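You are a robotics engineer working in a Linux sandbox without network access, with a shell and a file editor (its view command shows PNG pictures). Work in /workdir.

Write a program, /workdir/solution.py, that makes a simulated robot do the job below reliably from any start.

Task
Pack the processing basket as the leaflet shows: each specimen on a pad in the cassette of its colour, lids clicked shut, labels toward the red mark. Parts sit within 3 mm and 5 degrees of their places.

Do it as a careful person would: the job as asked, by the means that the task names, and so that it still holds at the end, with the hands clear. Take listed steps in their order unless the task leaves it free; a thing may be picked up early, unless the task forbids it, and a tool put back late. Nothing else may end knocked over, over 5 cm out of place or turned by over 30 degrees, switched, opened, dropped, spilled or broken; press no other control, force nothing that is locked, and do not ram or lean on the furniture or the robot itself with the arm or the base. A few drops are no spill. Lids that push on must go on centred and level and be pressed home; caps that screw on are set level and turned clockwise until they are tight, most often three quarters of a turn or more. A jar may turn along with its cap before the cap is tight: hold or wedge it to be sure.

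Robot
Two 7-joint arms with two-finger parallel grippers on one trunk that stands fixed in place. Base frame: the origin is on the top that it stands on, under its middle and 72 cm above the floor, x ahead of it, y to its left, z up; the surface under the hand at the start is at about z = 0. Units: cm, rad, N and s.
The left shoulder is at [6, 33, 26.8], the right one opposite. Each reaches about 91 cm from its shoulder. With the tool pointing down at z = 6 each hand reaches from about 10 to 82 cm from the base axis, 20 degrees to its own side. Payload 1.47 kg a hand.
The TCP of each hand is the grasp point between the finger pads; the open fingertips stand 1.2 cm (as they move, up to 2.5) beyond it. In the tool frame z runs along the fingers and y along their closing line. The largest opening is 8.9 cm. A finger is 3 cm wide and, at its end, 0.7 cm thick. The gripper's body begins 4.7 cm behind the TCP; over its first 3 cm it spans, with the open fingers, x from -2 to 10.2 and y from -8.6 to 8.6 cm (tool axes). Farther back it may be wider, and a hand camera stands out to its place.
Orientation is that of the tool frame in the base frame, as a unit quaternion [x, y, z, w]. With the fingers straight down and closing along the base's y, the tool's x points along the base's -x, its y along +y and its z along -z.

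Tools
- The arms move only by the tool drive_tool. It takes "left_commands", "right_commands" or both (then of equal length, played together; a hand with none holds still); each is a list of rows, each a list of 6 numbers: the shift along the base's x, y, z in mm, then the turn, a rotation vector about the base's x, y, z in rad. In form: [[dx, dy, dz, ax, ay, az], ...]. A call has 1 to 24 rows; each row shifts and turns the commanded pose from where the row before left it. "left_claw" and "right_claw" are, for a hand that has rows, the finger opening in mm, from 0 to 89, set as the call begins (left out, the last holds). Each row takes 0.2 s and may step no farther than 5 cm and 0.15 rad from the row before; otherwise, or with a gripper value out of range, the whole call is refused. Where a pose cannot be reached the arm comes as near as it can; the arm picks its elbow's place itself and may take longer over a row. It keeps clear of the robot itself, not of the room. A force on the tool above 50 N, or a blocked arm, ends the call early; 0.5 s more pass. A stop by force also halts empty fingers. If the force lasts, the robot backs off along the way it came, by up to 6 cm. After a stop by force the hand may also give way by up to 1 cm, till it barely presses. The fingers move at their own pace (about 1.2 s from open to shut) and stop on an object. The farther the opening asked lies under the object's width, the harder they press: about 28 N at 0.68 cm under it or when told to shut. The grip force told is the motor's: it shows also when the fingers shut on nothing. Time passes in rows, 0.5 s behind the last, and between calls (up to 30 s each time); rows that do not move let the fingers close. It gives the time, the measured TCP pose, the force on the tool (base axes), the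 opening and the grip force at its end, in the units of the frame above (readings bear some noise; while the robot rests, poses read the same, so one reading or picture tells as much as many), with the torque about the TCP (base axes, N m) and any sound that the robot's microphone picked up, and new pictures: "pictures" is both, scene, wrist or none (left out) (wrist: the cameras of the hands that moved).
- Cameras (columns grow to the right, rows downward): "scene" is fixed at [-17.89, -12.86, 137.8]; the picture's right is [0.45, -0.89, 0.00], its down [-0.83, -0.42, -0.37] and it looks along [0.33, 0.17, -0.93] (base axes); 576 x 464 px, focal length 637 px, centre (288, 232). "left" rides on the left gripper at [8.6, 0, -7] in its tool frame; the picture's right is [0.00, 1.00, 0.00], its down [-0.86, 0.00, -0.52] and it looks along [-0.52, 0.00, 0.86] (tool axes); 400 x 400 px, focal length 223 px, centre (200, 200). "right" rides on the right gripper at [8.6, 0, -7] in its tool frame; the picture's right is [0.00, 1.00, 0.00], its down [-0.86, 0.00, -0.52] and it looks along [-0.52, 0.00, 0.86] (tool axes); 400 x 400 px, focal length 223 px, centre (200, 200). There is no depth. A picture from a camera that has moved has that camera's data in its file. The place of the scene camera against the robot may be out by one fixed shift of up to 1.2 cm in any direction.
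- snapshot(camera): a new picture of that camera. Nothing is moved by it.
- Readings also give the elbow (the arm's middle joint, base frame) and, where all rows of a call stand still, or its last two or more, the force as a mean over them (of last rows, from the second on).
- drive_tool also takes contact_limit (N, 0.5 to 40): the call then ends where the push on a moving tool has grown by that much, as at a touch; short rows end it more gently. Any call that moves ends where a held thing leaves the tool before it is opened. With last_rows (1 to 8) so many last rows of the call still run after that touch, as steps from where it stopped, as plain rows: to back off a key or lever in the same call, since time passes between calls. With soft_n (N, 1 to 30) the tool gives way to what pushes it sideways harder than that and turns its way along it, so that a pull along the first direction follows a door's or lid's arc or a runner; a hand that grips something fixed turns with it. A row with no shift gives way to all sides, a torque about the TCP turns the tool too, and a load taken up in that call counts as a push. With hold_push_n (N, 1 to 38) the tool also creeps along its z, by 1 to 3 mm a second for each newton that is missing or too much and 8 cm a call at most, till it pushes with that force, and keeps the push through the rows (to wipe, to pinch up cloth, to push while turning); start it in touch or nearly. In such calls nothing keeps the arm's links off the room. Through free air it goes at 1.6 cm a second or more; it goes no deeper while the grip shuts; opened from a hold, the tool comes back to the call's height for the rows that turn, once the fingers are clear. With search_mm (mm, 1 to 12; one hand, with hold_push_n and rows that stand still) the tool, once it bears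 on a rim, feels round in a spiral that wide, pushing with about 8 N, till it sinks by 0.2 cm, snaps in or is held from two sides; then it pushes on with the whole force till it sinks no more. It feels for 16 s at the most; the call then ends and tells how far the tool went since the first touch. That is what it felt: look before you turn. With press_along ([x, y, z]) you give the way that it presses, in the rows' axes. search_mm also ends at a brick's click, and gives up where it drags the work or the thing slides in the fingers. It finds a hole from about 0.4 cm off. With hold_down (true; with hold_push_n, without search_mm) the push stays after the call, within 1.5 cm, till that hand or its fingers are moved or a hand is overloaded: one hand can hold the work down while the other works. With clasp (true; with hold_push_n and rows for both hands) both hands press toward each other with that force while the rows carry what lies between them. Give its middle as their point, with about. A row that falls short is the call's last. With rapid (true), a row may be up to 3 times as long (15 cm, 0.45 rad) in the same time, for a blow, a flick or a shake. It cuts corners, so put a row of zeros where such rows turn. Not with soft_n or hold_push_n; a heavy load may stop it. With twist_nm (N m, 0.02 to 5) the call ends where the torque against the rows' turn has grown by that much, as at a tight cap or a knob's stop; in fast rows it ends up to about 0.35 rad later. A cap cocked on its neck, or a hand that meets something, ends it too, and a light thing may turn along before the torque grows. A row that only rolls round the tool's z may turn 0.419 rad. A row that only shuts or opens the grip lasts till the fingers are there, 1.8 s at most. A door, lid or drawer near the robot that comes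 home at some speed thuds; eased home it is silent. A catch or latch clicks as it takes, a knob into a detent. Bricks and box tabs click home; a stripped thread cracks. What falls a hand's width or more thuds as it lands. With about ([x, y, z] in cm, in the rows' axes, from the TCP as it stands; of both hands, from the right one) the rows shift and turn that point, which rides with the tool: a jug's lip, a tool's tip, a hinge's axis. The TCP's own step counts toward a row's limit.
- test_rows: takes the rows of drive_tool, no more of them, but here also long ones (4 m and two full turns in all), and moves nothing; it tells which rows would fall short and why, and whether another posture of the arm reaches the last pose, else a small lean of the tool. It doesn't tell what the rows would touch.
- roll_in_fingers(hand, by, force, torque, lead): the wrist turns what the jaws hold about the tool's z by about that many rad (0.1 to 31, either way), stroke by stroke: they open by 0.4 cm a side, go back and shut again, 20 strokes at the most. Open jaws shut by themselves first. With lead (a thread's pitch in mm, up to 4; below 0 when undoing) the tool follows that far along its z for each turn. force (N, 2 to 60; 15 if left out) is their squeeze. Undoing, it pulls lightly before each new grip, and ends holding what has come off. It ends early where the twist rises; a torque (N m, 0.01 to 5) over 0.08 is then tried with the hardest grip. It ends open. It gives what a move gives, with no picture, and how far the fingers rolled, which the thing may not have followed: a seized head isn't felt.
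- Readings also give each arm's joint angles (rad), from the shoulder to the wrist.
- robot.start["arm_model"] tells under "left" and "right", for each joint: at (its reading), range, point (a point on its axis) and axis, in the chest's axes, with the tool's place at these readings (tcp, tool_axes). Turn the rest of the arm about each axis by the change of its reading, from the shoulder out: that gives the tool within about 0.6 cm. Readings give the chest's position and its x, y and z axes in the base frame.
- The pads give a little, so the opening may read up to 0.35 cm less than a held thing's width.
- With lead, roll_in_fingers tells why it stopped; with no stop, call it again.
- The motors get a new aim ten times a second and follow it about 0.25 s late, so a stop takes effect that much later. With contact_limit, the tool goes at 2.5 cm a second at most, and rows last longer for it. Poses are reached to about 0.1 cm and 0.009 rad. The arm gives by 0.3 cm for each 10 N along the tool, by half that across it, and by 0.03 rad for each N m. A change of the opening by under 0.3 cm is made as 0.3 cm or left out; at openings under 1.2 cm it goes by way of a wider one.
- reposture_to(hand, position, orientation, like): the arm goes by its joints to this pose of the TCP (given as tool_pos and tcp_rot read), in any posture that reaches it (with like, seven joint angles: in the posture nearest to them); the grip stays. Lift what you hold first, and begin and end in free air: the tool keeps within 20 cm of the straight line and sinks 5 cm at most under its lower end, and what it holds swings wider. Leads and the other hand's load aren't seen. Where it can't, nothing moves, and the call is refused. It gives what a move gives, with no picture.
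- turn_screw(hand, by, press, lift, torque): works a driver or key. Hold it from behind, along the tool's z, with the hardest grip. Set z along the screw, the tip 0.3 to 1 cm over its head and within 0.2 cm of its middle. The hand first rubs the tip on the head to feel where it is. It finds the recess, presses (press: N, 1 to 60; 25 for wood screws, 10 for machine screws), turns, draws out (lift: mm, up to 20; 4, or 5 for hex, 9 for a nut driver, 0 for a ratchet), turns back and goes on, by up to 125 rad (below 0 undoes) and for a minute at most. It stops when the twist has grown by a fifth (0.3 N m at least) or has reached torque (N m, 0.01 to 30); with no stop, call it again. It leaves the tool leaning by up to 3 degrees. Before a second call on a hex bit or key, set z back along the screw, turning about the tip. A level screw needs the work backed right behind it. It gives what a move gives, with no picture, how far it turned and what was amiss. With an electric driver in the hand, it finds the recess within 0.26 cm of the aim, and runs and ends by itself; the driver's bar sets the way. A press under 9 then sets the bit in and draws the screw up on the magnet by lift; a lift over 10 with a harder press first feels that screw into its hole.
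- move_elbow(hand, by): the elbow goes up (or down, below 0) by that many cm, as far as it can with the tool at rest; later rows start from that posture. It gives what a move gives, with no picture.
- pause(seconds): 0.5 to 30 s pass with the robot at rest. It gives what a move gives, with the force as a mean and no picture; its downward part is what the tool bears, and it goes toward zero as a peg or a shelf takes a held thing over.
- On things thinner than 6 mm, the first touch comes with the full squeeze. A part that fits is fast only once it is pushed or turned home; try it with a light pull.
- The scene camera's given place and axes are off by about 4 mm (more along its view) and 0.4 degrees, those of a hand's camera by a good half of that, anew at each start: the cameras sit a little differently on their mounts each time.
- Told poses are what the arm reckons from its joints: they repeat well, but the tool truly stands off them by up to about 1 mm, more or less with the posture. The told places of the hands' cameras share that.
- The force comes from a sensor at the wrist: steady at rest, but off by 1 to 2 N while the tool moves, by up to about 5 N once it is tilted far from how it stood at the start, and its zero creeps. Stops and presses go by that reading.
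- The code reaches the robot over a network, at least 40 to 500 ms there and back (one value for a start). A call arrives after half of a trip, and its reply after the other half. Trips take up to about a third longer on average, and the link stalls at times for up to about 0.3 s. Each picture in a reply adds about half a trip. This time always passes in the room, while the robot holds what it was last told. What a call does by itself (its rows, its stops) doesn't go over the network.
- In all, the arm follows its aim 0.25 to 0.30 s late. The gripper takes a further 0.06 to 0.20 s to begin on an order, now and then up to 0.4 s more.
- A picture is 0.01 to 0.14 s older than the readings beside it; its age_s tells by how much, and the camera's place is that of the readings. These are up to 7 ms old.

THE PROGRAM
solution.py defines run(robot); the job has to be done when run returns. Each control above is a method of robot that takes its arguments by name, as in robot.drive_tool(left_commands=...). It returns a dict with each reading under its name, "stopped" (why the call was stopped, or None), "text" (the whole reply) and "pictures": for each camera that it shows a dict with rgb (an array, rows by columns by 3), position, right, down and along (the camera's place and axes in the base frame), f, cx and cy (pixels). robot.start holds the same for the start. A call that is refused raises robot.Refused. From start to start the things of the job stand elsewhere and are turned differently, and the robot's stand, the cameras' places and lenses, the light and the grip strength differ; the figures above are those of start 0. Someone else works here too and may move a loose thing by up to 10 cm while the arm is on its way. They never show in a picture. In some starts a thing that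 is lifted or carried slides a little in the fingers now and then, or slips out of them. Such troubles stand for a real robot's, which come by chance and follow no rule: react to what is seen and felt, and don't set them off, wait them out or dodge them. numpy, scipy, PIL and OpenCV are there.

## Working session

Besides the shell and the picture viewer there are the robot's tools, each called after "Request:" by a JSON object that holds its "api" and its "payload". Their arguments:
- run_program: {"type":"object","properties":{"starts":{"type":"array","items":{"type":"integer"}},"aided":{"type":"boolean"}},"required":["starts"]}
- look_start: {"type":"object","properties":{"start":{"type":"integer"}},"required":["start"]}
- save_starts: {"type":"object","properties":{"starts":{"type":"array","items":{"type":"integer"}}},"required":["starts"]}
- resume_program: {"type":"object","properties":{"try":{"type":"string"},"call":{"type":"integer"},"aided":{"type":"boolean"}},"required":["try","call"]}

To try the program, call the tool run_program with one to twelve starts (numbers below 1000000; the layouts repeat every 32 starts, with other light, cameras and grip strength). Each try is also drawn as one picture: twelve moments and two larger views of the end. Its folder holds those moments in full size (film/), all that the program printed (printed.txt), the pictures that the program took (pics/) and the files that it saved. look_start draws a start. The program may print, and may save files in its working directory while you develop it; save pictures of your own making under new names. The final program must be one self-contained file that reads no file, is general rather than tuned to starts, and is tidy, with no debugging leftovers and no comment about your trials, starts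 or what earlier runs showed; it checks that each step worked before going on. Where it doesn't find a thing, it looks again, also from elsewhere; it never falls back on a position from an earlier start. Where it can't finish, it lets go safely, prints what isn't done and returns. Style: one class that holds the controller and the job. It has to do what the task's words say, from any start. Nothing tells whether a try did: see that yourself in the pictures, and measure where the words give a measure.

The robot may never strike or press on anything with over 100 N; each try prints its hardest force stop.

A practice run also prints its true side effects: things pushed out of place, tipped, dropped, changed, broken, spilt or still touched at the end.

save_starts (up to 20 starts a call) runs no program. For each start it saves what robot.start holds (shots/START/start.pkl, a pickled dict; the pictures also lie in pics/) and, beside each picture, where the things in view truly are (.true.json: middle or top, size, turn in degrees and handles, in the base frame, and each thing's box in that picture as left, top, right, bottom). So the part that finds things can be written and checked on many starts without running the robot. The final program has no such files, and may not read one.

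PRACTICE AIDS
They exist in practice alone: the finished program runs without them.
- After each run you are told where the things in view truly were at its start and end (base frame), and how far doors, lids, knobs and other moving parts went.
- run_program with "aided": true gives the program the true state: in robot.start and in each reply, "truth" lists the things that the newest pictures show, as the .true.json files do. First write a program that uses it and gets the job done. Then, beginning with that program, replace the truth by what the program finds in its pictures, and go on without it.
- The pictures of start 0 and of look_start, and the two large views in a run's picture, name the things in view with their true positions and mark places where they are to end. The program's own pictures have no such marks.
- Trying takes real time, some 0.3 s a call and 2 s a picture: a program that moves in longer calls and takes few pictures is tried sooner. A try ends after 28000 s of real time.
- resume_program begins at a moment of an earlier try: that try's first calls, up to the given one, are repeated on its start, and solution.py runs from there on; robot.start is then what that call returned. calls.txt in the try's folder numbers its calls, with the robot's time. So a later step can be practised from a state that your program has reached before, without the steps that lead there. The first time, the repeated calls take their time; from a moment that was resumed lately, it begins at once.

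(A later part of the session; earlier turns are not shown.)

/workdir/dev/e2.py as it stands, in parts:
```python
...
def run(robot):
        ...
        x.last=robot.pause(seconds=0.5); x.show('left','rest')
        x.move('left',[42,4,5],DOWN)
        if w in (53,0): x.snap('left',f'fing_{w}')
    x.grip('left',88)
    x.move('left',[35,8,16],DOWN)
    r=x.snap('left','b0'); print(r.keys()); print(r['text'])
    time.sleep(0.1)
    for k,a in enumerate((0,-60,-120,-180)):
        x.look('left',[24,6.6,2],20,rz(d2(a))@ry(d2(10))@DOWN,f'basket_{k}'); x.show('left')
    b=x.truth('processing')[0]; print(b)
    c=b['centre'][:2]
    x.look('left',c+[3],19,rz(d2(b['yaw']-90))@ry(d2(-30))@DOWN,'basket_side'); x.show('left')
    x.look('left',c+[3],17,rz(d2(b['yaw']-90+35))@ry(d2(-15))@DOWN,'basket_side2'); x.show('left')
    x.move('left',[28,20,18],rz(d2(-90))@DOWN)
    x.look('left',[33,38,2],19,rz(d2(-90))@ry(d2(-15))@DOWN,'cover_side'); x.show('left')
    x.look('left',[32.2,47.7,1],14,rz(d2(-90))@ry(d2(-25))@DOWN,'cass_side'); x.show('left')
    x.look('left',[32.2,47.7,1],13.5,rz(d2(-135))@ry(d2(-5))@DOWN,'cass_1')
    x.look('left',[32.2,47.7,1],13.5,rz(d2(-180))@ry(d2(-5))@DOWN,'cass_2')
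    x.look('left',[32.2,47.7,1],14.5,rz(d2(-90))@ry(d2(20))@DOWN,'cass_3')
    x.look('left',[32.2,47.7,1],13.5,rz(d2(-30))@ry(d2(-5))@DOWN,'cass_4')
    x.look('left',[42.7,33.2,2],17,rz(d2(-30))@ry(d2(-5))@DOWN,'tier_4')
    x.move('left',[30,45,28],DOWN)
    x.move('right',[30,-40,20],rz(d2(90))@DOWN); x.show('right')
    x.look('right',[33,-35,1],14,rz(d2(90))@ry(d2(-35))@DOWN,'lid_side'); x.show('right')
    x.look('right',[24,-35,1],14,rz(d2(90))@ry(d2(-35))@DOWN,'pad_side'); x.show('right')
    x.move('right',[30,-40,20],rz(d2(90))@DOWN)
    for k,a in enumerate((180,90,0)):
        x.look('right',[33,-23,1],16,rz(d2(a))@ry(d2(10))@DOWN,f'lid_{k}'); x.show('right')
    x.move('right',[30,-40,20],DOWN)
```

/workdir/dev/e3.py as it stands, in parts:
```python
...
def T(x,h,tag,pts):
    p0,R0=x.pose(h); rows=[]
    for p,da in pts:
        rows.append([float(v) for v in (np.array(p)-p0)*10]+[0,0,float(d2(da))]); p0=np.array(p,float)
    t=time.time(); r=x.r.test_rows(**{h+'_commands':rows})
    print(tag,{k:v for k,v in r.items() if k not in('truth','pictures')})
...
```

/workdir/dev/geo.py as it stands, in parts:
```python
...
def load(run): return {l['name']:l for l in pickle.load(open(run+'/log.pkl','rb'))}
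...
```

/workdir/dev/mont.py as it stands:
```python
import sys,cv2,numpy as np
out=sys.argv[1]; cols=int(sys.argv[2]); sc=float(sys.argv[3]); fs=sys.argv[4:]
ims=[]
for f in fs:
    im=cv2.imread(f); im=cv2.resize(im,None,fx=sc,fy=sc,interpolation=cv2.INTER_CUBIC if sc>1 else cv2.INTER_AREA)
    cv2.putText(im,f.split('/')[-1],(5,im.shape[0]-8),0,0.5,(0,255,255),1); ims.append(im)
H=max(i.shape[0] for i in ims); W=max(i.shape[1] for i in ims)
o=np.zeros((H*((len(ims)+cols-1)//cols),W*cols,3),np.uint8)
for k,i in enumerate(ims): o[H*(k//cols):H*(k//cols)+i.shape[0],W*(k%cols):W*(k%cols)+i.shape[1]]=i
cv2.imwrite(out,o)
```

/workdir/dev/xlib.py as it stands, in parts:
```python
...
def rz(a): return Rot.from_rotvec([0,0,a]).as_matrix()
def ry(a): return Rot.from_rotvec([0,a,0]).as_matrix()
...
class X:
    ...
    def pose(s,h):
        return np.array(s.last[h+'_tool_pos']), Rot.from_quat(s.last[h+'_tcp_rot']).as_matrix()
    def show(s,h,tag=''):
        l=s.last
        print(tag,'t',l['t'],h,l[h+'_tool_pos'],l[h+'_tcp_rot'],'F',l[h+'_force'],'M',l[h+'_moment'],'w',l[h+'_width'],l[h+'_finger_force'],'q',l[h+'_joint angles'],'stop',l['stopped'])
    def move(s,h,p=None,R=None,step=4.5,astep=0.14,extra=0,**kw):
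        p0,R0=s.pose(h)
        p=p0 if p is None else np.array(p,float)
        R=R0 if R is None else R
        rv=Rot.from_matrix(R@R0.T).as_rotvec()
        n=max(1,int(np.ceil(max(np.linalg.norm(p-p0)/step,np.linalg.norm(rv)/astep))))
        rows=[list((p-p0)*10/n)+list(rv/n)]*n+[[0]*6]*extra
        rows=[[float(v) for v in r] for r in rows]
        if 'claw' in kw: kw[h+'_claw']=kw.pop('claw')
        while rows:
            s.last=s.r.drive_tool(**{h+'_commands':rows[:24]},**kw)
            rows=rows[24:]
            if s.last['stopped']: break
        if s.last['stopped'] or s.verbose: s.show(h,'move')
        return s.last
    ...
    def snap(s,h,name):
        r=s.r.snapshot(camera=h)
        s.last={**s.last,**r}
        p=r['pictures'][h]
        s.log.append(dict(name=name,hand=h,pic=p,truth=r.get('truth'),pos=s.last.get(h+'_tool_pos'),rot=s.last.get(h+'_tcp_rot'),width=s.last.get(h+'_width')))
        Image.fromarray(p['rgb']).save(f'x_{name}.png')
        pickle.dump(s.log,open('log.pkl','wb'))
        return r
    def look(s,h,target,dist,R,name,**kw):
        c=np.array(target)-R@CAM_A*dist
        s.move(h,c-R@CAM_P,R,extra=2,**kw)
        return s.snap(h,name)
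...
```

View /workdir/pics/m1.png

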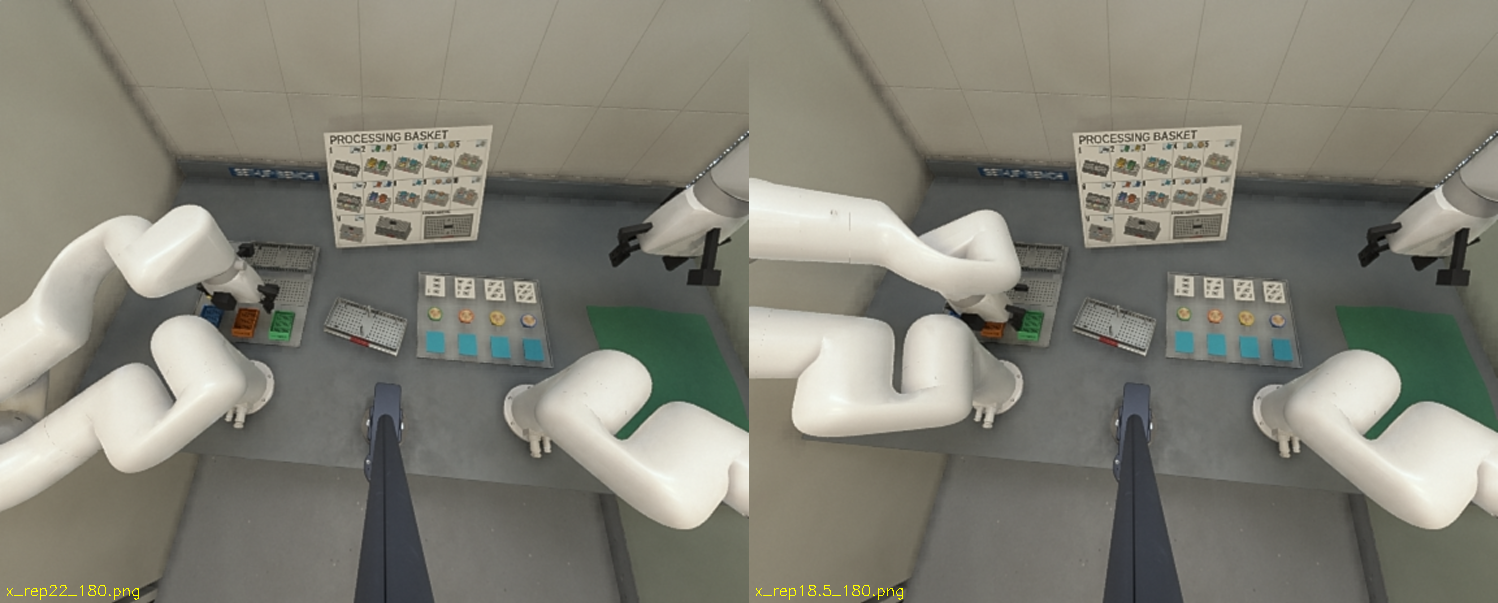

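```bash
cd /workdir; cat > dev/kin.py <<'EOF'
import numpy as np,pickle
from scipy.spatial.transform import Rotation as Rot
DOWN=np.diag([-1.,1,-1])
def rv(v): return Rot.from_rotvec(v).as_matrix()
class Arm:
    def __init__(s,m,chest=(0,0,26.8)):
        s.at=np.array(m['at']); s.lim=np.array(m['range']); s.pt=np.array(m['point'])+chest; s.ax=np.array(m['axis']); s.ax/=np.linalg.norm(s.ax,axis=1)[:,None]
        s.tcp=np.array(m['tcp'])+chest; s.R=np.array(m['tool_axes']).T
    def fk(s,q):
        R=np.eye(3); t=np.zeros(3); P=[];A=[]
        for i in range(7):
            p=R@s.pt[i]+t; a=R@s.ax[i]; P.append(p);A.append(a)
            Q=rv(a*(q[i]-s.at[i])); R=Q@R; t=Q@(t-p)+p
        return R@s.tcp+t,R@s.R,np.array(P),np.array(A)
    def ik(s,p,R,q,n=60):
        q=np.array(q,float)
        for _ in range(n):
            x,Rx,P,A=s.fk(q)
            e=np.r_[(p-x)/30,Rot.from_matrix(R@Rx.T).as_rotvec()]
            if np.abs(e).max()<1e-4: return q
            J=np.c_[np.cross(A,x-P)/30,A].T
            free=np.ones(7,bool)
            for k in range(2):
                Jf=J*free; d=Jf.T@np.linalg.solve(Jf@Jf.T+1e-4*np.eye(6),e)
                free&=~(((q<=s.lim[:,0])&(d<0))|((q>=s.lim[:,1])&(d>0)))
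            q=np.clip(q+d*min(1,.5/np.abs(d).max()),s.lim[:,0],s.lim[:,1])
        return None
EOF
cat > /tmp/a.py <<'EOF'
import sys; sys.path.insert(0,'dev')
from kin import *
np.set_printoptions(precision=2,suppress=True,linewidth=160)
d=pickle.load(open('shots/7/start.pkl','rb'))
for h in ('left','right'):
    a=Arm(d['arm_model'][h]); x,R,P,A=a.fk(np.zeros(7)); print(h,x,R.ravel()); print(P.T); print(A.T)
a=Arm(d['arm_model']['left'])
print(a.fk([1.218,-0.808,-0.747,2.965,2.487,-0.941,-2.066])[2])
rng=np.random.default_rng(0)
for r in (11,13,15,17,19,21):
    S=[]
    for k in range(60):
        q=a.ik(np.array([6+r,33,3.6]),rv([0,0,np.pi])@DOWN,rng.uniform(a.lim[:,0],a.lim[:,1]),40)
        if q is not None:
            x,R,P,A=a.fk(q); phi=np.degrees(np.arctan2(P[5,1]-x[1],P[5,0]-x[0]))
            S.append((int(abs(phi)),int(P[3,2])))
    print(r,sorted(set(S)))
EOF
python3 /tmp/a.py
```

```text
left [ -4.11  33.   115.04] [-1.  0.  0. -0. -1. -0.  0. -0.  1.]
[[  6.     6.     6.    11.24   3.49   3.49  -4.1 ]
 [ 33.    33.    33.    33.    33.    33.    33.  ]
 [ 26.8   26.8   56.1   56.1   90.36  90.36 100.06]]
[[ 0. -0.  0.  0. -0. -0. -0.]
 [ 0.  1.  0.  1.  0.  1.  0.]
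 [-1.  0. -1.  0. -1.  0. -1.]]
right [ -4.1  -33.   115.03] [-1. -0. -0.  0. -1. -0. -0. -0.  1.]
[[  6.     6.     6.    11.26   3.51   3.51  -4.09]
 [-33.   -33.   -33.   -33.   -33.   -33.   -33.  ]
 [ 26.8   26.8   56.1   56.1   90.35  90.35 100.05]]
[[ 0. -0. -0.  0. -0. -0. -0.]
 [ 0.  1. -0.  1.  0.  1. -0.]
 [ 1.  0.  1.  0.  1. -0.  1.]]
[[ 6.   33.   26.8 ]
 [ 6.   33.   26.8 ]
 [-1.32 52.88 47.04]
 [ 2.94 51.61 49.83]
 [22.12 26.37 34.71]
 [22.12 26.37 34.71]
 [18.52 33.02 25.  ]]
11 [(8, 56), (15, 56), (34, 55), (35, 55), (71, 53), (80, 51), (81, 50), (85, 49)]
13 [(9, 56), (15, 56), (39, 55), (56, 55), (73, 52), (88, 47), (98, 36), (101, 28)]
15 [(7, 56), (57, 54), (64, 54), (90, 43), (98, 29)]
17 [(6, 56), (16, 56), (19, 56), (24, 56), (46, 55), (86, 45), (90, 40), (94, 31)]
19 [(6, 56), (49, 54), (51, 54), (76, 49), (92, 25), (92, 27), (92, 29), (131, 13), (131, 14), (131, 15), (131, 20), (131, 23), (132, 30), (134, 36), (136, 40), (142, 46), (144, 48), (146, 49)]
21 [(23, 55), (24, 55), (26, 55), (39, 55), (58, 53), (79, 46), (85, 39), (90, 26), (90, 27), (128, 16), (128, 17), (129, 14), (129, 15), (129, 24), (129, 29), (130, 33), (132, 39), (133, 39), (136, 45), (145, 51), (152, 53), (164, 54), (174, 55)]
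```

```bash
cd /workdir/dev; cat > e4.py <<'EOF'
d2=np.radians
def T(x,h,tag,pts):
    p0,R0=x.pose(h); rows=[]
    for p,da in pts:
        rows.append([float(v) for v in (np.array(p)-p0)*10]+[0,0,float(d2(da))]); p0=np.array(p,float)
    r=x.r.test_rows(**{h+'_commands':rows})
    print(tag,r['text'][:230])
def run(robot):
    x=X(robot)
    x.move('right',[30,-45,28]); x.move('left',[35,20,20],DOWN)
    a=Arm(robot.start['arm_model']['left'])
    R=rz(np.pi)@DOWN
    for sg in (1,-1):
        q=a.ik(np.array([28,33,15.]),R,[0,0,0,2.4,sg*2.9,-.8,sg*-2.9]); print(q)
        try:
            x.last=robot.reposture_to(hand='left',position=[28,33,15],orientation=[float(v) for v in Rot.from_matrix(R).as_quat()],like=[float(v) for v in q])
        except robot.Refused as e: print(e); continue
        x.show('left'); x.snap('scene',f'out{sg}')
        for r in (18,16,15,14,13,12,11):
            T(x,'left',f'r{r}',[([6+r,33,10],0),([6+r,33,3.6],0)])
        for da in (-170,-90,-45,45,90,170):
            T(x,'left',f'r15 {da}',[([28,33,15],da),([21,33,10],0),([21,33,3.6],0)])
        x.move('left',[21,33,10]); x.show('left')
        x.move('left',[21,33,6]); x.show('left'); x.snap('scene',f'low{sg}')
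        x.move('left',[21,33,14]); x.move('left',[28,8,14]); x.show('left');  x.snap('scene',f'bask{sg}')
        x.move('left',[28,33,15]); x.show('left')
    x.move('left',[40,45,28])
    x.move('right',[35,-10,20],DOWN)
    for y in (25,30,34,37,40):
      for da in (0,90,180):
        T(x,'right',f'far {y} {da}',[([35,-10,20],-da),([22,y,12],0),([22,y,3.6],0)])
EOF
cat xlib.py kin.py e4.py > ../solution.py
```

```text
(no output)
```

Request:
{"api": "run_program", "payload": {"starts": [7]}}

```text
start 7: the program ran to its end; ended at 58 s after 63 calls; force stops 0; side effects: none; picture: runs/007_start7/film.png
truly, at the start (base frame, cm): processing basket middle [23.6, 6.6, 3.9], turned -105.0 degrees; upper tier middle [42.7, 33.2, 1.7], turned -90.0 degrees; large cassette middle [32.2, 47.7, 1.3], turned -90.0 degrees; biopsy pad middle [20.9, -11.1, 1.3], turned -90.0 degrees; inked specimen middle [28.8, -27.0, 1.3], turned -90.0 degrees; large cassette middle [22.0, 28.2, 1.3], turned -90.0 degrees; biopsy pad middle [21.0, -19.1, 1.3], turned -90.0 degrees; inked specimen middle [28.7, -11.0, 1.3], turned -90.0 degrees; large cassette middle [21.9, 47.2, 1.3], turned -90.0 degrees; biopsy pad middle [21.0, -27.1, 1.3], turned -90.0 degrees; inked specimen middle [28.8, -35.0, 1.3], turned -90.0 degrees; large cassette middle [21.9, 37.7, 1.3], turned -90.0 degrees; biopsy pad middle [21.0, -35.1, 1.3], turned -90.0 degrees; inked specimen middle [28.8, -19.0, 1.3], turned -90.0 degrees; basket cover middle [32.4, 33.2, 1.8], turned -90.0 degrees; cassette lid middle [37.0, -11.0, 1.4], turned -90.0 degrees
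truly, at the end (base frame, cm): processing basket middle [23.6, 6.6, 3.9], turned -105.0 degrees; upper tier middle [42.7, 33.2, 1.7], turned -90.0 degrees; large cassette middle [32.2, 47.7, 1.3], turned -90.0 degrees; biopsy pad middle [20.9, -11.1, 1.3], turned -90.0 degrees; inked specimen middle [28.8, -27.0, 1.3], turned -90.0 degrees; large cassette middle [22.0, 28.2, 1.3], turned -90.0 degrees; biopsy pad middle [21.0, -19.1, 1.3], turned -90.0 degrees; inked specimen middle [28.7, -11.0, 1.3], turned -90.0 degrees; large cassette middle [21.9, 47.2, 1.3], turned -90.0 degrees; biopsy pad middle [21.0, -27.1, 1.3], turned -90.0 degrees; inked specimen middle [28.8, -35.0, 1.3], turned -90.0 degrees; large cassette middle [21.9, 37.7, 1.3], turned -90.0 degrees; biopsy pad middle [21.0, -35.1, 1.3], turned -90.0 degrees; inked specimen middle [28.8, -19.0, 1.3], turned -90.0 degrees; basket cover middle [32.4, 33.2, 1.8], turned -90.0 degrees; cassette lid middle [37.0, -11.0, 1.4], turned -90.0 degrees
th the tool turned by [0.0, 0.262, 0.0] rad about the base ax
far 30 90 right hand would fall short: row 2, 3 (row 2: the arm would meet the other arm; short by 2.7 cm and 0.0 rad; no clear posture reaches the last pose from here; it does with the tool turned by [0.0, 0.262, 0.0] rad about the base ax
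far 30 180 right hand would fall short: row 2, 3 (row 2: the arm would meet the other arm; short by 2.7 cm and 0.0 rad; another posture of the arm reaches the last pose)
far 34 0 right hand would fall short: row 2, 3 (row 2: the arm would meet the other arm; short by 5.7 cm and 0.0 rad; no clear posture reaches the last pose from here; it does with the tool turned by [0.367, 0.367, 0.0] rad about the base 
far 34 90 right hand would fall short: row 2, 3 (row 2: the arm would meet the other arm; short by 5.5 cm and 0.0 rad; no clear posture reaches the last pose from here; it does with the tool turned by [0.192, 0.192, 0.0] rad about the base 
far 34 180 right hand would fall short: row 2, 3 (row 2: the arm would meet the other arm; short by 5.5 cm and 0.0 rad; no clear posture reaches the last pose from here; it does with the tool turned by [0.262, 0.0, 0.0] rad about the base ax
far 37 0 right hand would fall short: row 2, 3 (row 2: the arm would meet the other arm; short by 8.0 cm and 0.0 rad; no clear posture reaches the last pose from here; it does with the tool turned by [0.367, 0.367, 0.0] rad about the base 
far 37 90 right hand would fall short: row 2, 3 (row 2: the arm would meet the other arm; short by 7.9 cm and 0.0 rad; no clear posture reaches the last pose from here; it does with the tool turned by [0.367, 0.367, 0.0] rad about the base 
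far 37 180 right hand would fall short: row 2, 3 (row 2: the arm would meet the other arm; short by 7.7 cm and 0.0 rad; no clear posture reaches the last pose from here; it does with the tool turned by [0.262, 0.0, 0.0] rad about the base ax
far 40 0 right hand would fall short: row 2, 3 (row 2: the arm would meet the other arm; short by 10.5 cm and 0.0 rad; no clear posture reaches the last pose from here)
far 40 90 right hand would fall short: row 2, 3 (row 2: the arm would meet the other arm; short by 10.1 cm and 0.0 rad; no clear posture reaches the last pose from here)
far 40 180 right hand would fall short: row 2, 3 (row 2: the arm would meet the other arm; short by 10.0 cm and 0.0 rad; no clear posture reaches the last pose from here; it does with the tool turned by [0.524, 0.0, 0.0] rad about the base a
```

```bash
cd /workdir; R=$(ls -d runs/* | tail -1); cut -c1-240 $R/printed.txt; python3 dev/mont.py pics/m1.png 3 1.1 $R/x_out*.png $R/x_low*.png $R/x_bask*.png
```

```text
[ 0.34642301 -0.2299136  -0.29503165  2.513595    3.05352309 -0.85026155
 -3.02462891]
 t 9.3 left [27.97, 32.99, 15.04] [1.0, 0.0, 0.0, 0.0] F [0.2, -0.1, 0.0] M [0.03, 0.03, 0.0] w 8.89 0.1 q [0.408, -0.236, -0.347, 2.513, 3.037, -0.853, -3.002] stop None
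r18 every row is in reach
r16 every row is in reach
r15 every row is in reach
r14 every row is in reach
r13 every row is in reach
r12 left hand would fall short: row 2 (row 2: the arm would meet the robot's body; short by 5.1 cm and 0.0 rad; no clear posture reaches the last pose from here; it does with the tool turned by [-0.192, 0.192, 0.0] rad about the base 
r11 left hand would fall short: row 1, 2 (row 1: the arm would meet the robot's body; short by 1.5 cm and 0.0 rad; no clear posture reaches the last pose from here; it does with the tool turned by [0.0, 0.262, 0.0] rad about the base 
r15 -170 left hand would fall short: row 1, 2, 3 (row 1: joint 6, 7 at its end (1 is at the shoulder); short by 0.1 cm and 1.536 rad; no clear posture reaches the last pose from here; it does with the tool turned by [-0.436, 0.297, 0.0] ra
r15 -90 left hand would fall short: row 1, 2, 3 (row 1: joint 6, 7 at its end (1 is at the shoulder); short by 0.1 cm and 0.14 rad; no clear posture reaches the last pose from here; it does with the tool turned by [-0.192, 0.192, 0.0] rad
r15 -45 every row is in reach
r15 45 every row is in reach
r15 90 left hand would fall short: row 2, 3 (row 2: the arm would meet the robot's body; short by 0.8 cm and 0.0 rad; no clear posture reaches the last pose from here; it does with the tool turned by [0.0, 0.262, 0.0] rad about the base 
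r15 170 left hand would fall short: row 2, 3 (row 2: the arm would meet the robot's body; short by 3.4 cm and 0.0 rad; no clear posture reaches the last pose from here; it does with the tool turned by [-0.297, 0.436, 0.0] rad about the ba
 t 14.9 left [21.0, 33.03, 9.94] [1.0, 0.0, 0.0, 0.0] F [0.1, -0.2, 0.4] M [0.03, 0.02, 0.0] w 8.89 0.0 q [0.618, -0.412, -0.456, 2.817, 2.869, -0.716, -2.738] stop None
 t 16.0 left [21.03, 32.98, 6.01] [1.0, 0.0, -0.001, -0.001] F [-0.2, 0.4, 0.4] M [-0.05, -0.03, 0.01] w 8.89 0.2 q [0.787, -0.284, -0.621, 2.852, 2.82, -0.548, -2.679] stop None
 t 20.4 left [28.0, 7.99, 14.02] [1.0, 0.001, -0.001, -0.003] F [0.4, -0.1, 0.2] M [0.02, 0.05, 0.0] w 8.89 0.1 q [2.943, -0.384, -1.869, 2.142, 2.683, -0.941, -1.801] stop None
 t 23.9 left [28.03, 33.0, 15.0] [1.0, -0.001, -0.001, -0.002] F [0.2, 0.1, 0.2] M [-0.01, 0.02, 0.0] w 8.89 0.1 q [1.543, -0.785, -1.066, 2.601, 2.384, -1.129, -2.122] stop None
[-0.34525887 -0.22980823  0.29350453  2.51357389 -3.05351511 -0.85025317
  3.02437849]
 t 32.4 left [28.06, 32.98, 14.98] [1.0, 0.002, 0.0, 0.0] F [0.2, 0.0, 0.1] M [0.02, 0.03, 0.0] w 8.89 0.1 q [-0.396, -0.232, 0.339, 2.512, -3.04, -0.85, 3.011] stop None
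r18 every row is in reach
r16 every row is in reach
r15 every row is in reach
r14 every row is in reach
r13 every row is in reach
r12 left hand would fall short: row 1, 2 (row 1: the arm would meet the robot's body; short by 0.3 cm and 0.0 rad; no clear posture reaches the last pose from here; it does with the tool turned by [-0.192, 0.192, 0.0] rad about the ba
r11 left hand would fall short: row 1, 2 (row 1: the arm would meet the robot's body; short by 1.5 cm and 0.0 rad; no clear posture reaches the last pose from here; it does with the tool turned by [0.0, 0.262, 0.0] rad about the base 
r15 -170 left hand would fall short: row 2, 3 (row 2: the arm would meet the robot's body; short by 3.2 cm and 0.0 rad; no clear posture reaches the last pose from here; it does with the tool turned by [-0.436, 0.297, 0.0] rad about the ba
r15 -90 left hand would fall short: row 2, 3 (row 2: the arm would meet the robot's body; short by 0.8 cm and 0.0 rad; no clear posture reaches the last pose from here; it does with the tool turned by [-0.192, 0.192, 0.0] rad about the ba
r15 -45 every row is in reach
r15 45 left hand would fall short: row 2, 3 (row 2: the arm would meet the robot's body; short by 3.8 cm and 0.0 rad; another posture of the arm reaches the last pose)
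r15 90 left hand would fall short: row 1, 2, 3 (row 1: joint 6, 7 at its end (1 is at the shoulder); short by 0.1 cm and 0.14 rad; no clear posture reaches the last pose from here; it does with the tool turned by [0.0, 0.262, 0.0] rad ab
r15 170 left hand would fall short: row 1, 2, 3 (row 1: joint 6, 7 at its end (1 is at the shoulder); short by 0.1 cm and 1.536 rad; no clear posture reaches the last pose from here; it does with the tool turned by [-0.297, 0.436, 0.0] ra
 t 38.1 left [20.94, 32.99, 10.02] [1.0, 0.002, 0.001, 0.0] F [0.4, -0.3, -0.2] M [0.06, 0.06, 0.0] w 8.89 0.0 q [-0.609, -0.419, 0.447, 2.82, -2.873, -0.719, 2.744] stop None
 t 39.1 left [21.06, 32.92, 5.93] [1.0, 0.002, 0.0, 0.0] F [0.1, -0.1, -0.2] M [0.02, 0.02, 0.01] w 8.89 0.0 q [-0.785, -0.286, 0.627, 2.854, -2.817, -0.546, 2.686] stop None
 t 44.3 left [27.97, 8.16, 14.01] [1.0, 0.0, 0.001, 0.001] F [0.0, -0.2, 0.0] M [0.05, 0.0, 0.0] w 8.89 0.1 q [-1.126, -0.895, 1.466, 2.239, -2.178, -1.239, 2.986] stop None
 t 47.1 left [27.96, 33.0, 14.97] [1.0, 0.001, 0.001, 0.0] F [0.0, -0.2, -0.2] M [0.04, -0.01, 0.0] w 8.89 0.0 q [-1.347, -0.572, 0.998, 2.569, -2.564, -0.99, 2.37] stop None
far 25 0 every row is in reach
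far 25 90 every row is in reach
far 25 180 every row is in reach
far 30 0 right hand would fall short: row 2, 3 (row 2: the arm would meet the other arm; short by 2.7 cm and 0.0 rad; no clear posture reaches the last pose from here; it does with the tool turned by [0.0, 0.262, 0.0] rad about the base ax
far 30 90 right hand would fall short: row 2, 3 (row 2: the arm would meet the other arm; short by 2.7 cm and 0.0 rad; no clear posture reaches the last pose from here; it does with the tool turned by [0.0, 0.262, 0.0] rad about the base ax
far 30 180 right hand would fall short: row 2, 3 (row 2: the arm would meet the other arm; short by 2.7 cm and 0.0 rad; another posture of the arm reaches the last pose)
far 34 0 right hand would fall short: row 2, 3 (row 2: the arm would meet the other arm; short by 5.7 cm and 0.0 rad; no clear posture reaches the last pose from here; it does with the tool turned by [0.367, 0.367, 0.0] rad about the base 
far 34 90 right hand would fall short: row 2, 3 (row 2: the arm would meet the other arm; short by 5.5 cm and 0.0 rad; no clear posture reaches the last pose from here; it does with the tool turned by [0.192, 0.192, 0.0] rad about the base 
far 34 180 right hand would fall short: row 2, 3 (row 2: the arm would meet the other arm; short by 5.5 cm and 0.0 rad; no clear posture reaches the last pose from here; it does with the tool turned by [0.262, 0.0, 0.0] rad about the base a
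far 37 0 right hand would fall short: row 2, 3 (row 2: the arm would meet the other arm; short by 8.0 cm and 0.0 rad; no clear posture reaches the last pose from here; it does with the tool turned by [0.367, 0.367, 0.0] rad about the base 
far 37 90 right hand would fall short: row 2, 3 (row 2: the arm would meet the other arm; short by 7.9 cm and 0.0 rad; no clear posture reaches the last pose from here; it does with the tool turned by [0.367, 0.367, 0.0] rad about the base 
far 37 180 right hand would fall short: row 2, 3 (row 2: the arm would meet the other arm; short by 7.7 cm and 0.0 rad; no clear posture reaches the last pose from here; it does with the tool turned by [0.262, 0.0, 0.0] rad about the base a
far 40 0 right hand would fall short: row 2, 3 (row 2: the arm would meet the other arm; short by 10.5 cm and 0.0 rad; no clear posture reaches the last pose from here)
far 40 90 right hand would fall short: row 2, 3 (row 2: the arm would meet the other arm; short by 10.1 cm and 0.0 rad; no clear posture reaches the last pose from here)
far 40 180 right hand would fall short: row 2, 3 (row 2: the arm would meet the other arm; short by 10.0 cm and 0.0 rad; no clear posture reaches the last pose from here; it does with the tool turned by [0.524, 0.0, 0.0] rad about the base 
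```

```bash
cd /workdir/dev; cat > e5.py <<'EOF'
d2=np.radians
def repo(x,h,p,yaw,tilt=0):
    a=Arm(x.r.start['arm_model'][h]); R=rz(d2(yaw))@ry(d2(tilt))@DOWN
    sg=-1 if h=='left' else 1
    az=np.arctan2(p[1]-a.pt[0][1],p[0]-6); j7=(d2(yaw)-az)%(2*np.pi)-np.pi
    q=a.ik(np.array(p,float),R,[sg*az,0,0,2.3,0,.8,-sg*j7])
    x.last=x.r.reposture_to(hand=h,position=[float(v) for v in p],orientation=[float(v) for v in Rot.from_matrix(R).as_quat()],like=[float(v) for v in q]); x.show(h,'repo')
    return R
def run(robot):
    np.set_printoptions(precision=2,suppress=True,linewidth=160)
    x=X(robot)
    x.move('right',[30,-45,28]); R=repo(x,'left',[40,8,16],90)
    c=np.array([40,8,16.]); rng=np.random.default_rng(0)
    for size,dz,n,ex in [(30,0,2,0)]*4+[(30,0,2,2)]*4+[(3,0,1,0)]*4+[(3,0,1,2)]*3+[(.6,-4,1,1)]*6+[(.6,4,4,1)]*4:
        d=rng.uniform(-1,1,3)*size; d[2]=d[2]*.5+dz; c=c+d/10
        x.last=robot.drive_tool(left_commands=[[float(v) for v in d/n]+[0,0,0]]*n+[[0]*6]*ex); p,Q=x.pose('left')
        print(size,dz,n,ex,d,'err mm',(p-c)*10,'mrad',Rot.from_matrix(Q@R.T).as_rotvec()*1000)
    c=[23.6,6.6]
    def view(h,t,dist,yaw,tilt,name):
        x.look(h,t,dist,rz(d2(yaw))@ry(d2(tilt))@DOWN,name)
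    x.move('left',[30,8,18])
    for k,a in enumerate((30,90,150,210)): view('left',c+[2],20,a,10,f'basket_{k}')
    view('left',c+[3],19,165,-30,'basket_side'); view('left',c+[3],17,130,-15,'basket_side2'); x.show('left')
    x.move('left',[36,25,18],rz(d2(150))@DOWN)
    view('left',[42.7,33.2,2],17,100,-5,'tier_4')
    view('left',[33,38,2],19,180,-15,'cover_side'); x.show('left')
    view('left',[32.2,47.7,1],14,265,-25,'cass_side'); x.show('left')
    view('left',[32.2,47.7,1],13.5,225,-5,'cass_1')
    view('left',[32.2,47.7,1],13.5,180,-5,'cass_2')
    view('left',[32.2,47.7,1],14.5,180,20,'cass_3')
    view('left',[32.2,47.7,1],14.5,110,10,'cass_4'); x.show('left')
    x.move('left',[36,45,28])
    repo(x,'right',[36,-38,20],90)
    view('right',[35,-35,1],14,90,-35,'lid_side'); x.show('right')
    view('right',[27,-35,1],15,120,-35,'pad_side'); x.show('right')
    x.move('right',[36,-30,18],rz(d2(90))@DOWN)
    for k,a in enumerate((90,150,210)): view('right',[35,-19,1],16,a,10,f'lid_{k}')
    x.show('right')
    x.move('right',[36,-30,18])
EOF
cat xlib.py kin.py e5.py > ../solution.py
```

```text
(no output)
```

Request:
{"api": "run_program", "payload": {"starts": [7], "aided": true}}

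```text
start 7: the program ran to its end; ended at 116 s after 69 calls; force stops 0; side effects: none; picture: runs/008_start7/film.png
truly, at the start (base frame, cm): processing basket middle [23.6, 6.6, 3.9], turned -105.0 degrees; upper tier middle [42.7, 33.2, 1.7], turned -90.0 degrees; large cassette middle [32.2, 47.7, 1.3], turned -90.0 degrees; biopsy pad middle [20.9, -11.1, 1.3], turned -90.0 degrees; inked specimen middle [28.8, -27.0, 1.3], turned -90.0 degrees; large cassette middle [22.0, 28.2, 1.3], turned -90.0 degrees; biopsy pad middle [21.0, -19.1, 1.3], turned -90.0 degrees; inked specimen middle [28.7, -11.0, 1.3], turned -90.0 degrees; large cassette middle [21.9, 47.2, 1.3], turned -90.0 degrees; biopsy pad middle [21.0, -27.1, 1.3], turned -90.0 degrees; inked specimen middle [28.8, -35.0, 1.3], turned -90.0 degrees; large cassette middle [21.9, 37.7, 1.3], turned -90.0 degrees; biopsy pad middle [21.0, -35.1, 1.3], turned -90.0 degrees; inked specimen middle [28.8, -19.0, 1.3], turned -90.0 degrees; basket cover middle [32.4, 33.2, 1.8], turned -90.0 degrees; cassette lid middle [37.0, -11.0, 1.4], turned -90.0 degrees
truly, at the end (base frame, cm): processing basket middle [23.6, 6.6, 3.9], turned -105.0 degrees; upper tier middle [42.7, 33.2, 1.7], turned -90.0 degrees; large cassette middle [32.2, 47.7, 1.3], turned -90.0 degrees; biopsy pad middle [20.9, -11.1, 1.3], turned -90.0 degrees; inked specimen middle [28.8, -27.0, 1.3], turned -90.0 degrees; large cassette middle [22.0, 28.2, 1.3], turned -90.0 degrees; biopsy pad middle [21.0, -19.1, 1.3], turned -90.0 degrees; inked specimen middle [28.7, -11.0, 1.3], turned -90.0 degrees; large cassette middle [21.9, 47.2, 1.3], turned -90.0 degrees; biopsy pad middle [21.0,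 -27.1, 1.3], turned -90.0 degrees; inked specimen middle [28.8, -35.0, 1.3], turned -90.0 degrees; large cassette middle [21.9, 37.7, 1.3], turned -90.0 degrees; biopsy pad middle [21.0, -35.1, 1.3], turned -90.0 degrees; inked specimen middle [28.8, -19.0, 1.3], turned -90.0 degrees; basket cover middle [32.4, 33.2, 1.8], turned -90.0 degrees; cassette lid middle [37.0, -11.0, 1.4], turned -90.0 degrees
3 0 1 2 [-0.08  2.34  1.3 ] err mm [-0.29 -0.45 -0.28] mrad [-1.41 -1.41  0.  ]
3 0 1 2 [-0.85  0.43 -0.53] err mm [0.37 0.32 0.25] mrad [-1.41 -1.41  0.  ]
3 0 1 2 [ 0.57 -0.97 -0.33] err mm [ 0.2  -0.   -0.62] mrad [-1.41 -1.41  0.  ]
0.6 -4 1 1 [ 0.47 -0.33 -3.93] err mm [-0.07  0.12  0.1 ] mrad [-1.41 -1.41  0.  ]
0.6 -4 1 1 [-0.5   0.4  -3.83] err mm [-0.37 -0.28 -0.17] mrad [-1.41 -1.41  0.  ]
0.6 -4 1 1 [-0.31  0.45 -4.26] err mm [-0.06  0.27 -0.  ] mrad [-1.41 -1.41  0.  ]
0.6 -4 1 1 [-0.2  -0.42 -4.03] err mm [ 0.24 -0.41 -0.07] mrad [-1.41 -1.41  0.  ]
0.6 -4 1 1 [ 0.36 -0.32 -4.27] err mm [ 0.09 -0.08  0.09] mrad [-1.41 -1.41  0.  ]
0.6 -4 1 1 [-0.11 -0.36 -4.25] err mm [ 0.1   0.38 -0.06] mrad [-1.41 -1.41  0.  ]
0.6 4 4 1 [ 0.1  -0.24  4.1 ] err mm [ 0.2  -0.68  0.24] mrad [-1.41 -1.41  0.  ]
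0.6 4 4 1 [-0.36  0.53  3.92] err mm [ 0.36 -0.01  0.02] mrad [-1.41 -1.41  0.  ]
0.6 4 4 1 [-0.47  0.15  4.26] err mm [ 0.44 -0.17  0.26] mrad [-1.41 -1.41  0.  ]
0.6 4 4 1 [-0.07  0.55  4.  ] err mm [ 0.31 -0.71  0.26] mrad [-1.41 -1.41  0.  ]
 t 61.9 left [25.02, 5.01, 10.22] [0.899, -0.418, -0.118, -0.056] F [0.2, 0.1, 0.0] M [0.0, 0.03, 0.01] w 8.89 0.1 q [0.04, -0.059, 0.92, 2.443, 0.077, 0.998, 0.033] stop None
 t 71.4 left [36.61, 38.09, 10.61] [0.992, 0.003, -0.127, 0.0] F [0.3, -0.6, -0.4] M [0.1, 0.05, -0.02] w 8.89 0.1 q [-0.351, -0.145, 0.208, 2.545, -0.007, 0.99, -0.14] stop None
 t 75.4 left [32.3, 48.56, 6.11] [0.719, 0.659, -0.162, 0.149] F [0.1, 0.3, -0.2] M [-0.04, 0.01, 0.0] w 8.89 0.2 q [-0.628, 0.021, -0.093, 2.552, 0.38, 0.935, 0.478] stop None
 t 87.7 left [31.5, 49.61, 6.08] [0.815, -0.572, 0.072, 0.052] F [0.1, -0.1, -0.4] M [0.01, 0.01, 0.0] w 8.89 0.1 q [0.01, -0.223, -0.709, 2.782, 0.04, 0.592, -1.941] stop None
repo t 96.9 right [36.02, -38.01, 20.0] [0.707, -0.707, -0.002, 0.0] F [0.0, -0.2, 0.2] M [0.02, 0.02, 0.02] w 8.89 0.0 q [-0.183, -0.548, 0.014, 2.625, 0.012, 1.068, 1.395] stop None
 t 99.2 right [34.99, -36.68, 5.82] [0.676, -0.674, -0.21, -0.213] F [-0.1, 0.0, -0.2] M [0.02, 0.0, 0.01] w 8.89 0.0 q [-0.065, -0.021, -0.401, 2.665, 0.688, 0.92, 0.56] stop None
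 t 101.8 right [28.3, -37.46, 6.32] [0.824, -0.48, -0.261, -0.15] F [0.0, -0.1, 0.2] M [-0.01, 0.0, 0.0] w 8.89 0.1 q [-0.08, -0.061, -0.405, 2.672, 0.332, 1.082, 0.337] stop None
 t 113.3 right [33.67, -19.76, 7.53] [0.963, 0.256, 0.083, -0.022] F [-0.1, -0.1, 0.1] M [0.0, -0.01, 0.0] w 8.89 0.0 q [0.496, -0.351, -0.066, 2.958, -0.019, 0.36, -0.072] stop None
```

```bash
cd /workdir; R=$(ls -d runs/* | tail -1); head -27 $R/printed.txt | cut -c1-200 ; python3 dev/mont.py pics/m1.png 3 1.7 $R/x_basket_side*.png $R/x_cass_side.png $R/x_cass_1.png $R/x_lid_side.png $R/x_pad_side.png
```

```text
repo t 5.7 left [39.97, 7.98, 16.0] [0.708, -0.706, 0.001, 0.0] F [-0.2, 0.1, -0.2] M [-0.01, -0.03, 0.0] w 8.89 0.1 q [0.499, -0.072, 0.134, 2.33, 0.014, 0.881, -0.946] stop None
30 0 2 0 [  8.22 -13.81 -13.77] err mm [-0.62 -0.29  0.27] mrad [-1.41 -1.41  0.  ]
30 0 2 0 [-29.01  18.8   12.38] err mm [-0.41 -0.28 -0.21] mrad [-4.24 -1.41  0.  ]
30 0 2 0 [ 6.4  13.77  1.31] err mm [-0.11  0.25 -0.62] mrad [-2.83  0.    0.  ]
30 0 2 0 [ 26.1   18.95 -14.92] err mm [0.69 0.6  0.2 ] mrad [-2.83  0.    0.  ]
30 0 2 2 [ 21.44 -27.98   6.89] err mm [ 0.64  0.28 -0.19] mrad [-1.41 -1.41  0.  ]
30 0 2 2 [-19.46  21.79   1.24] err mm [ 0.    0.09 -0.34] mrad [-1.41 -1.41  0.  ]
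30 0 2 2 [-12.02  -4.64 -14.15] err mm [-0.58  0.23 -0.19] mrad [-1.41 -1.41  0.  ]
30 0 2 2 [-22.54  10.24   4.42] err mm [-0.34  0.09 -0.2 ] mrad [-1.41 -1.41  0.  ]
3 0 1 0 [ 0.69 -0.7   1.49] err mm [ 0.17 -0.21  0.01] mrad [-1.41 -1.41  0.  ]
3 0 1 0 [2.89 1.11 0.45] err mm [ 0.29  0.38 -0.64] mrad [-1.41 -1.41  0.  ]
3 0 1 0 [ 1.13 -0.67 -1.09] err mm [ 0.26 -0.16 -0.75] mrad [-1.41 -1.41  0.  ]
3 0 1 0 [ 1.33  0.15 -0.57] err mm [-0.17 -0.01 -0.08] mrad [-1.41 -1.41  0.  ]
3 0 1 2 [-0.08  2.34  1.3 ] err mm [-0.29 -0.45 -0.28] mrad [-1.41 -1.41  0.  ]
3 0 1 2 [-0.85  0.43 -0.53] err mm [0.37 0.32 0.25] mrad [-1.41 -1.41  0.  ]
3 0 1 2 [ 0.57 -0.97 -0.33] err mm [ 0.2  -0.   -0.62] mrad [-1.41 -1.41  0.  ]
0.6 -4 1 1 [ 0.47 -0.33 -3.93] err mm [-0.07  0.12  0.1 ] mrad [-1.41 -1.41  0.  ]
0.6 -4 1 1 [-0.5   0.4  -3.83] err mm [-0.37 -0.28 -0.17] mrad [-1.41 -1.41  0.  ]
0.6 -4 1 1 [-0.31  0.45 -4.26] err mm [-0.06  0.27 -0.  ] mrad [-1.41 -1.41  0.  ]
0.6 -4 1 1 [-0.2  -0.42 -4.03] err mm [ 0.24 -0.41 -0.07] mrad [-1.41 -1.41  0.  ]
0.6 -4 1 1 [ 0.36 -0.32 -4.27] err mm [ 0.09 -0.08  0.09] mrad [-1.41 -1.41  0.  ]
0.6 -4 1 1 [-0.11 -0.36 -4.25] err mm [ 0.1   0.38 -0.06] mrad [-1.41 -1.41  0.  ]
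0.6 4 4 1 [ 0.1  -0.24  4.1 ] err mm [ 0.2  -0.68  0.24] mrad [-1.41 -1.41  0.  ]
0.6 4 4 1 [-0.36  0.53  3.92] err mm [ 0.36 -0.01  0.02] mrad [-1.41 -1.41  0.  ]
0.6 4 4 1 [-0.47  0.15  4.26] err mm [ 0.44 -0.17  0.26] mrad [-1.41 -1.41  0.  ]
0.6 4 4 1 [-0.07  0.55  4.  ] err mm [ 0.31 -0.71  0.26] mrad [-1.41 -1.41  0.  ]
 t 61.9 left [25.02, 5.01, 10.22] [0.899, -0.418, -0.118, -0.056] F [0.2, 0.1, 0.0] M [0.0, 0.03, 0.01] w 8.89 0.1 q [0.04, -0.059, 0.92, 2.443, 0.077, 0.998, 0.033] stop None
```

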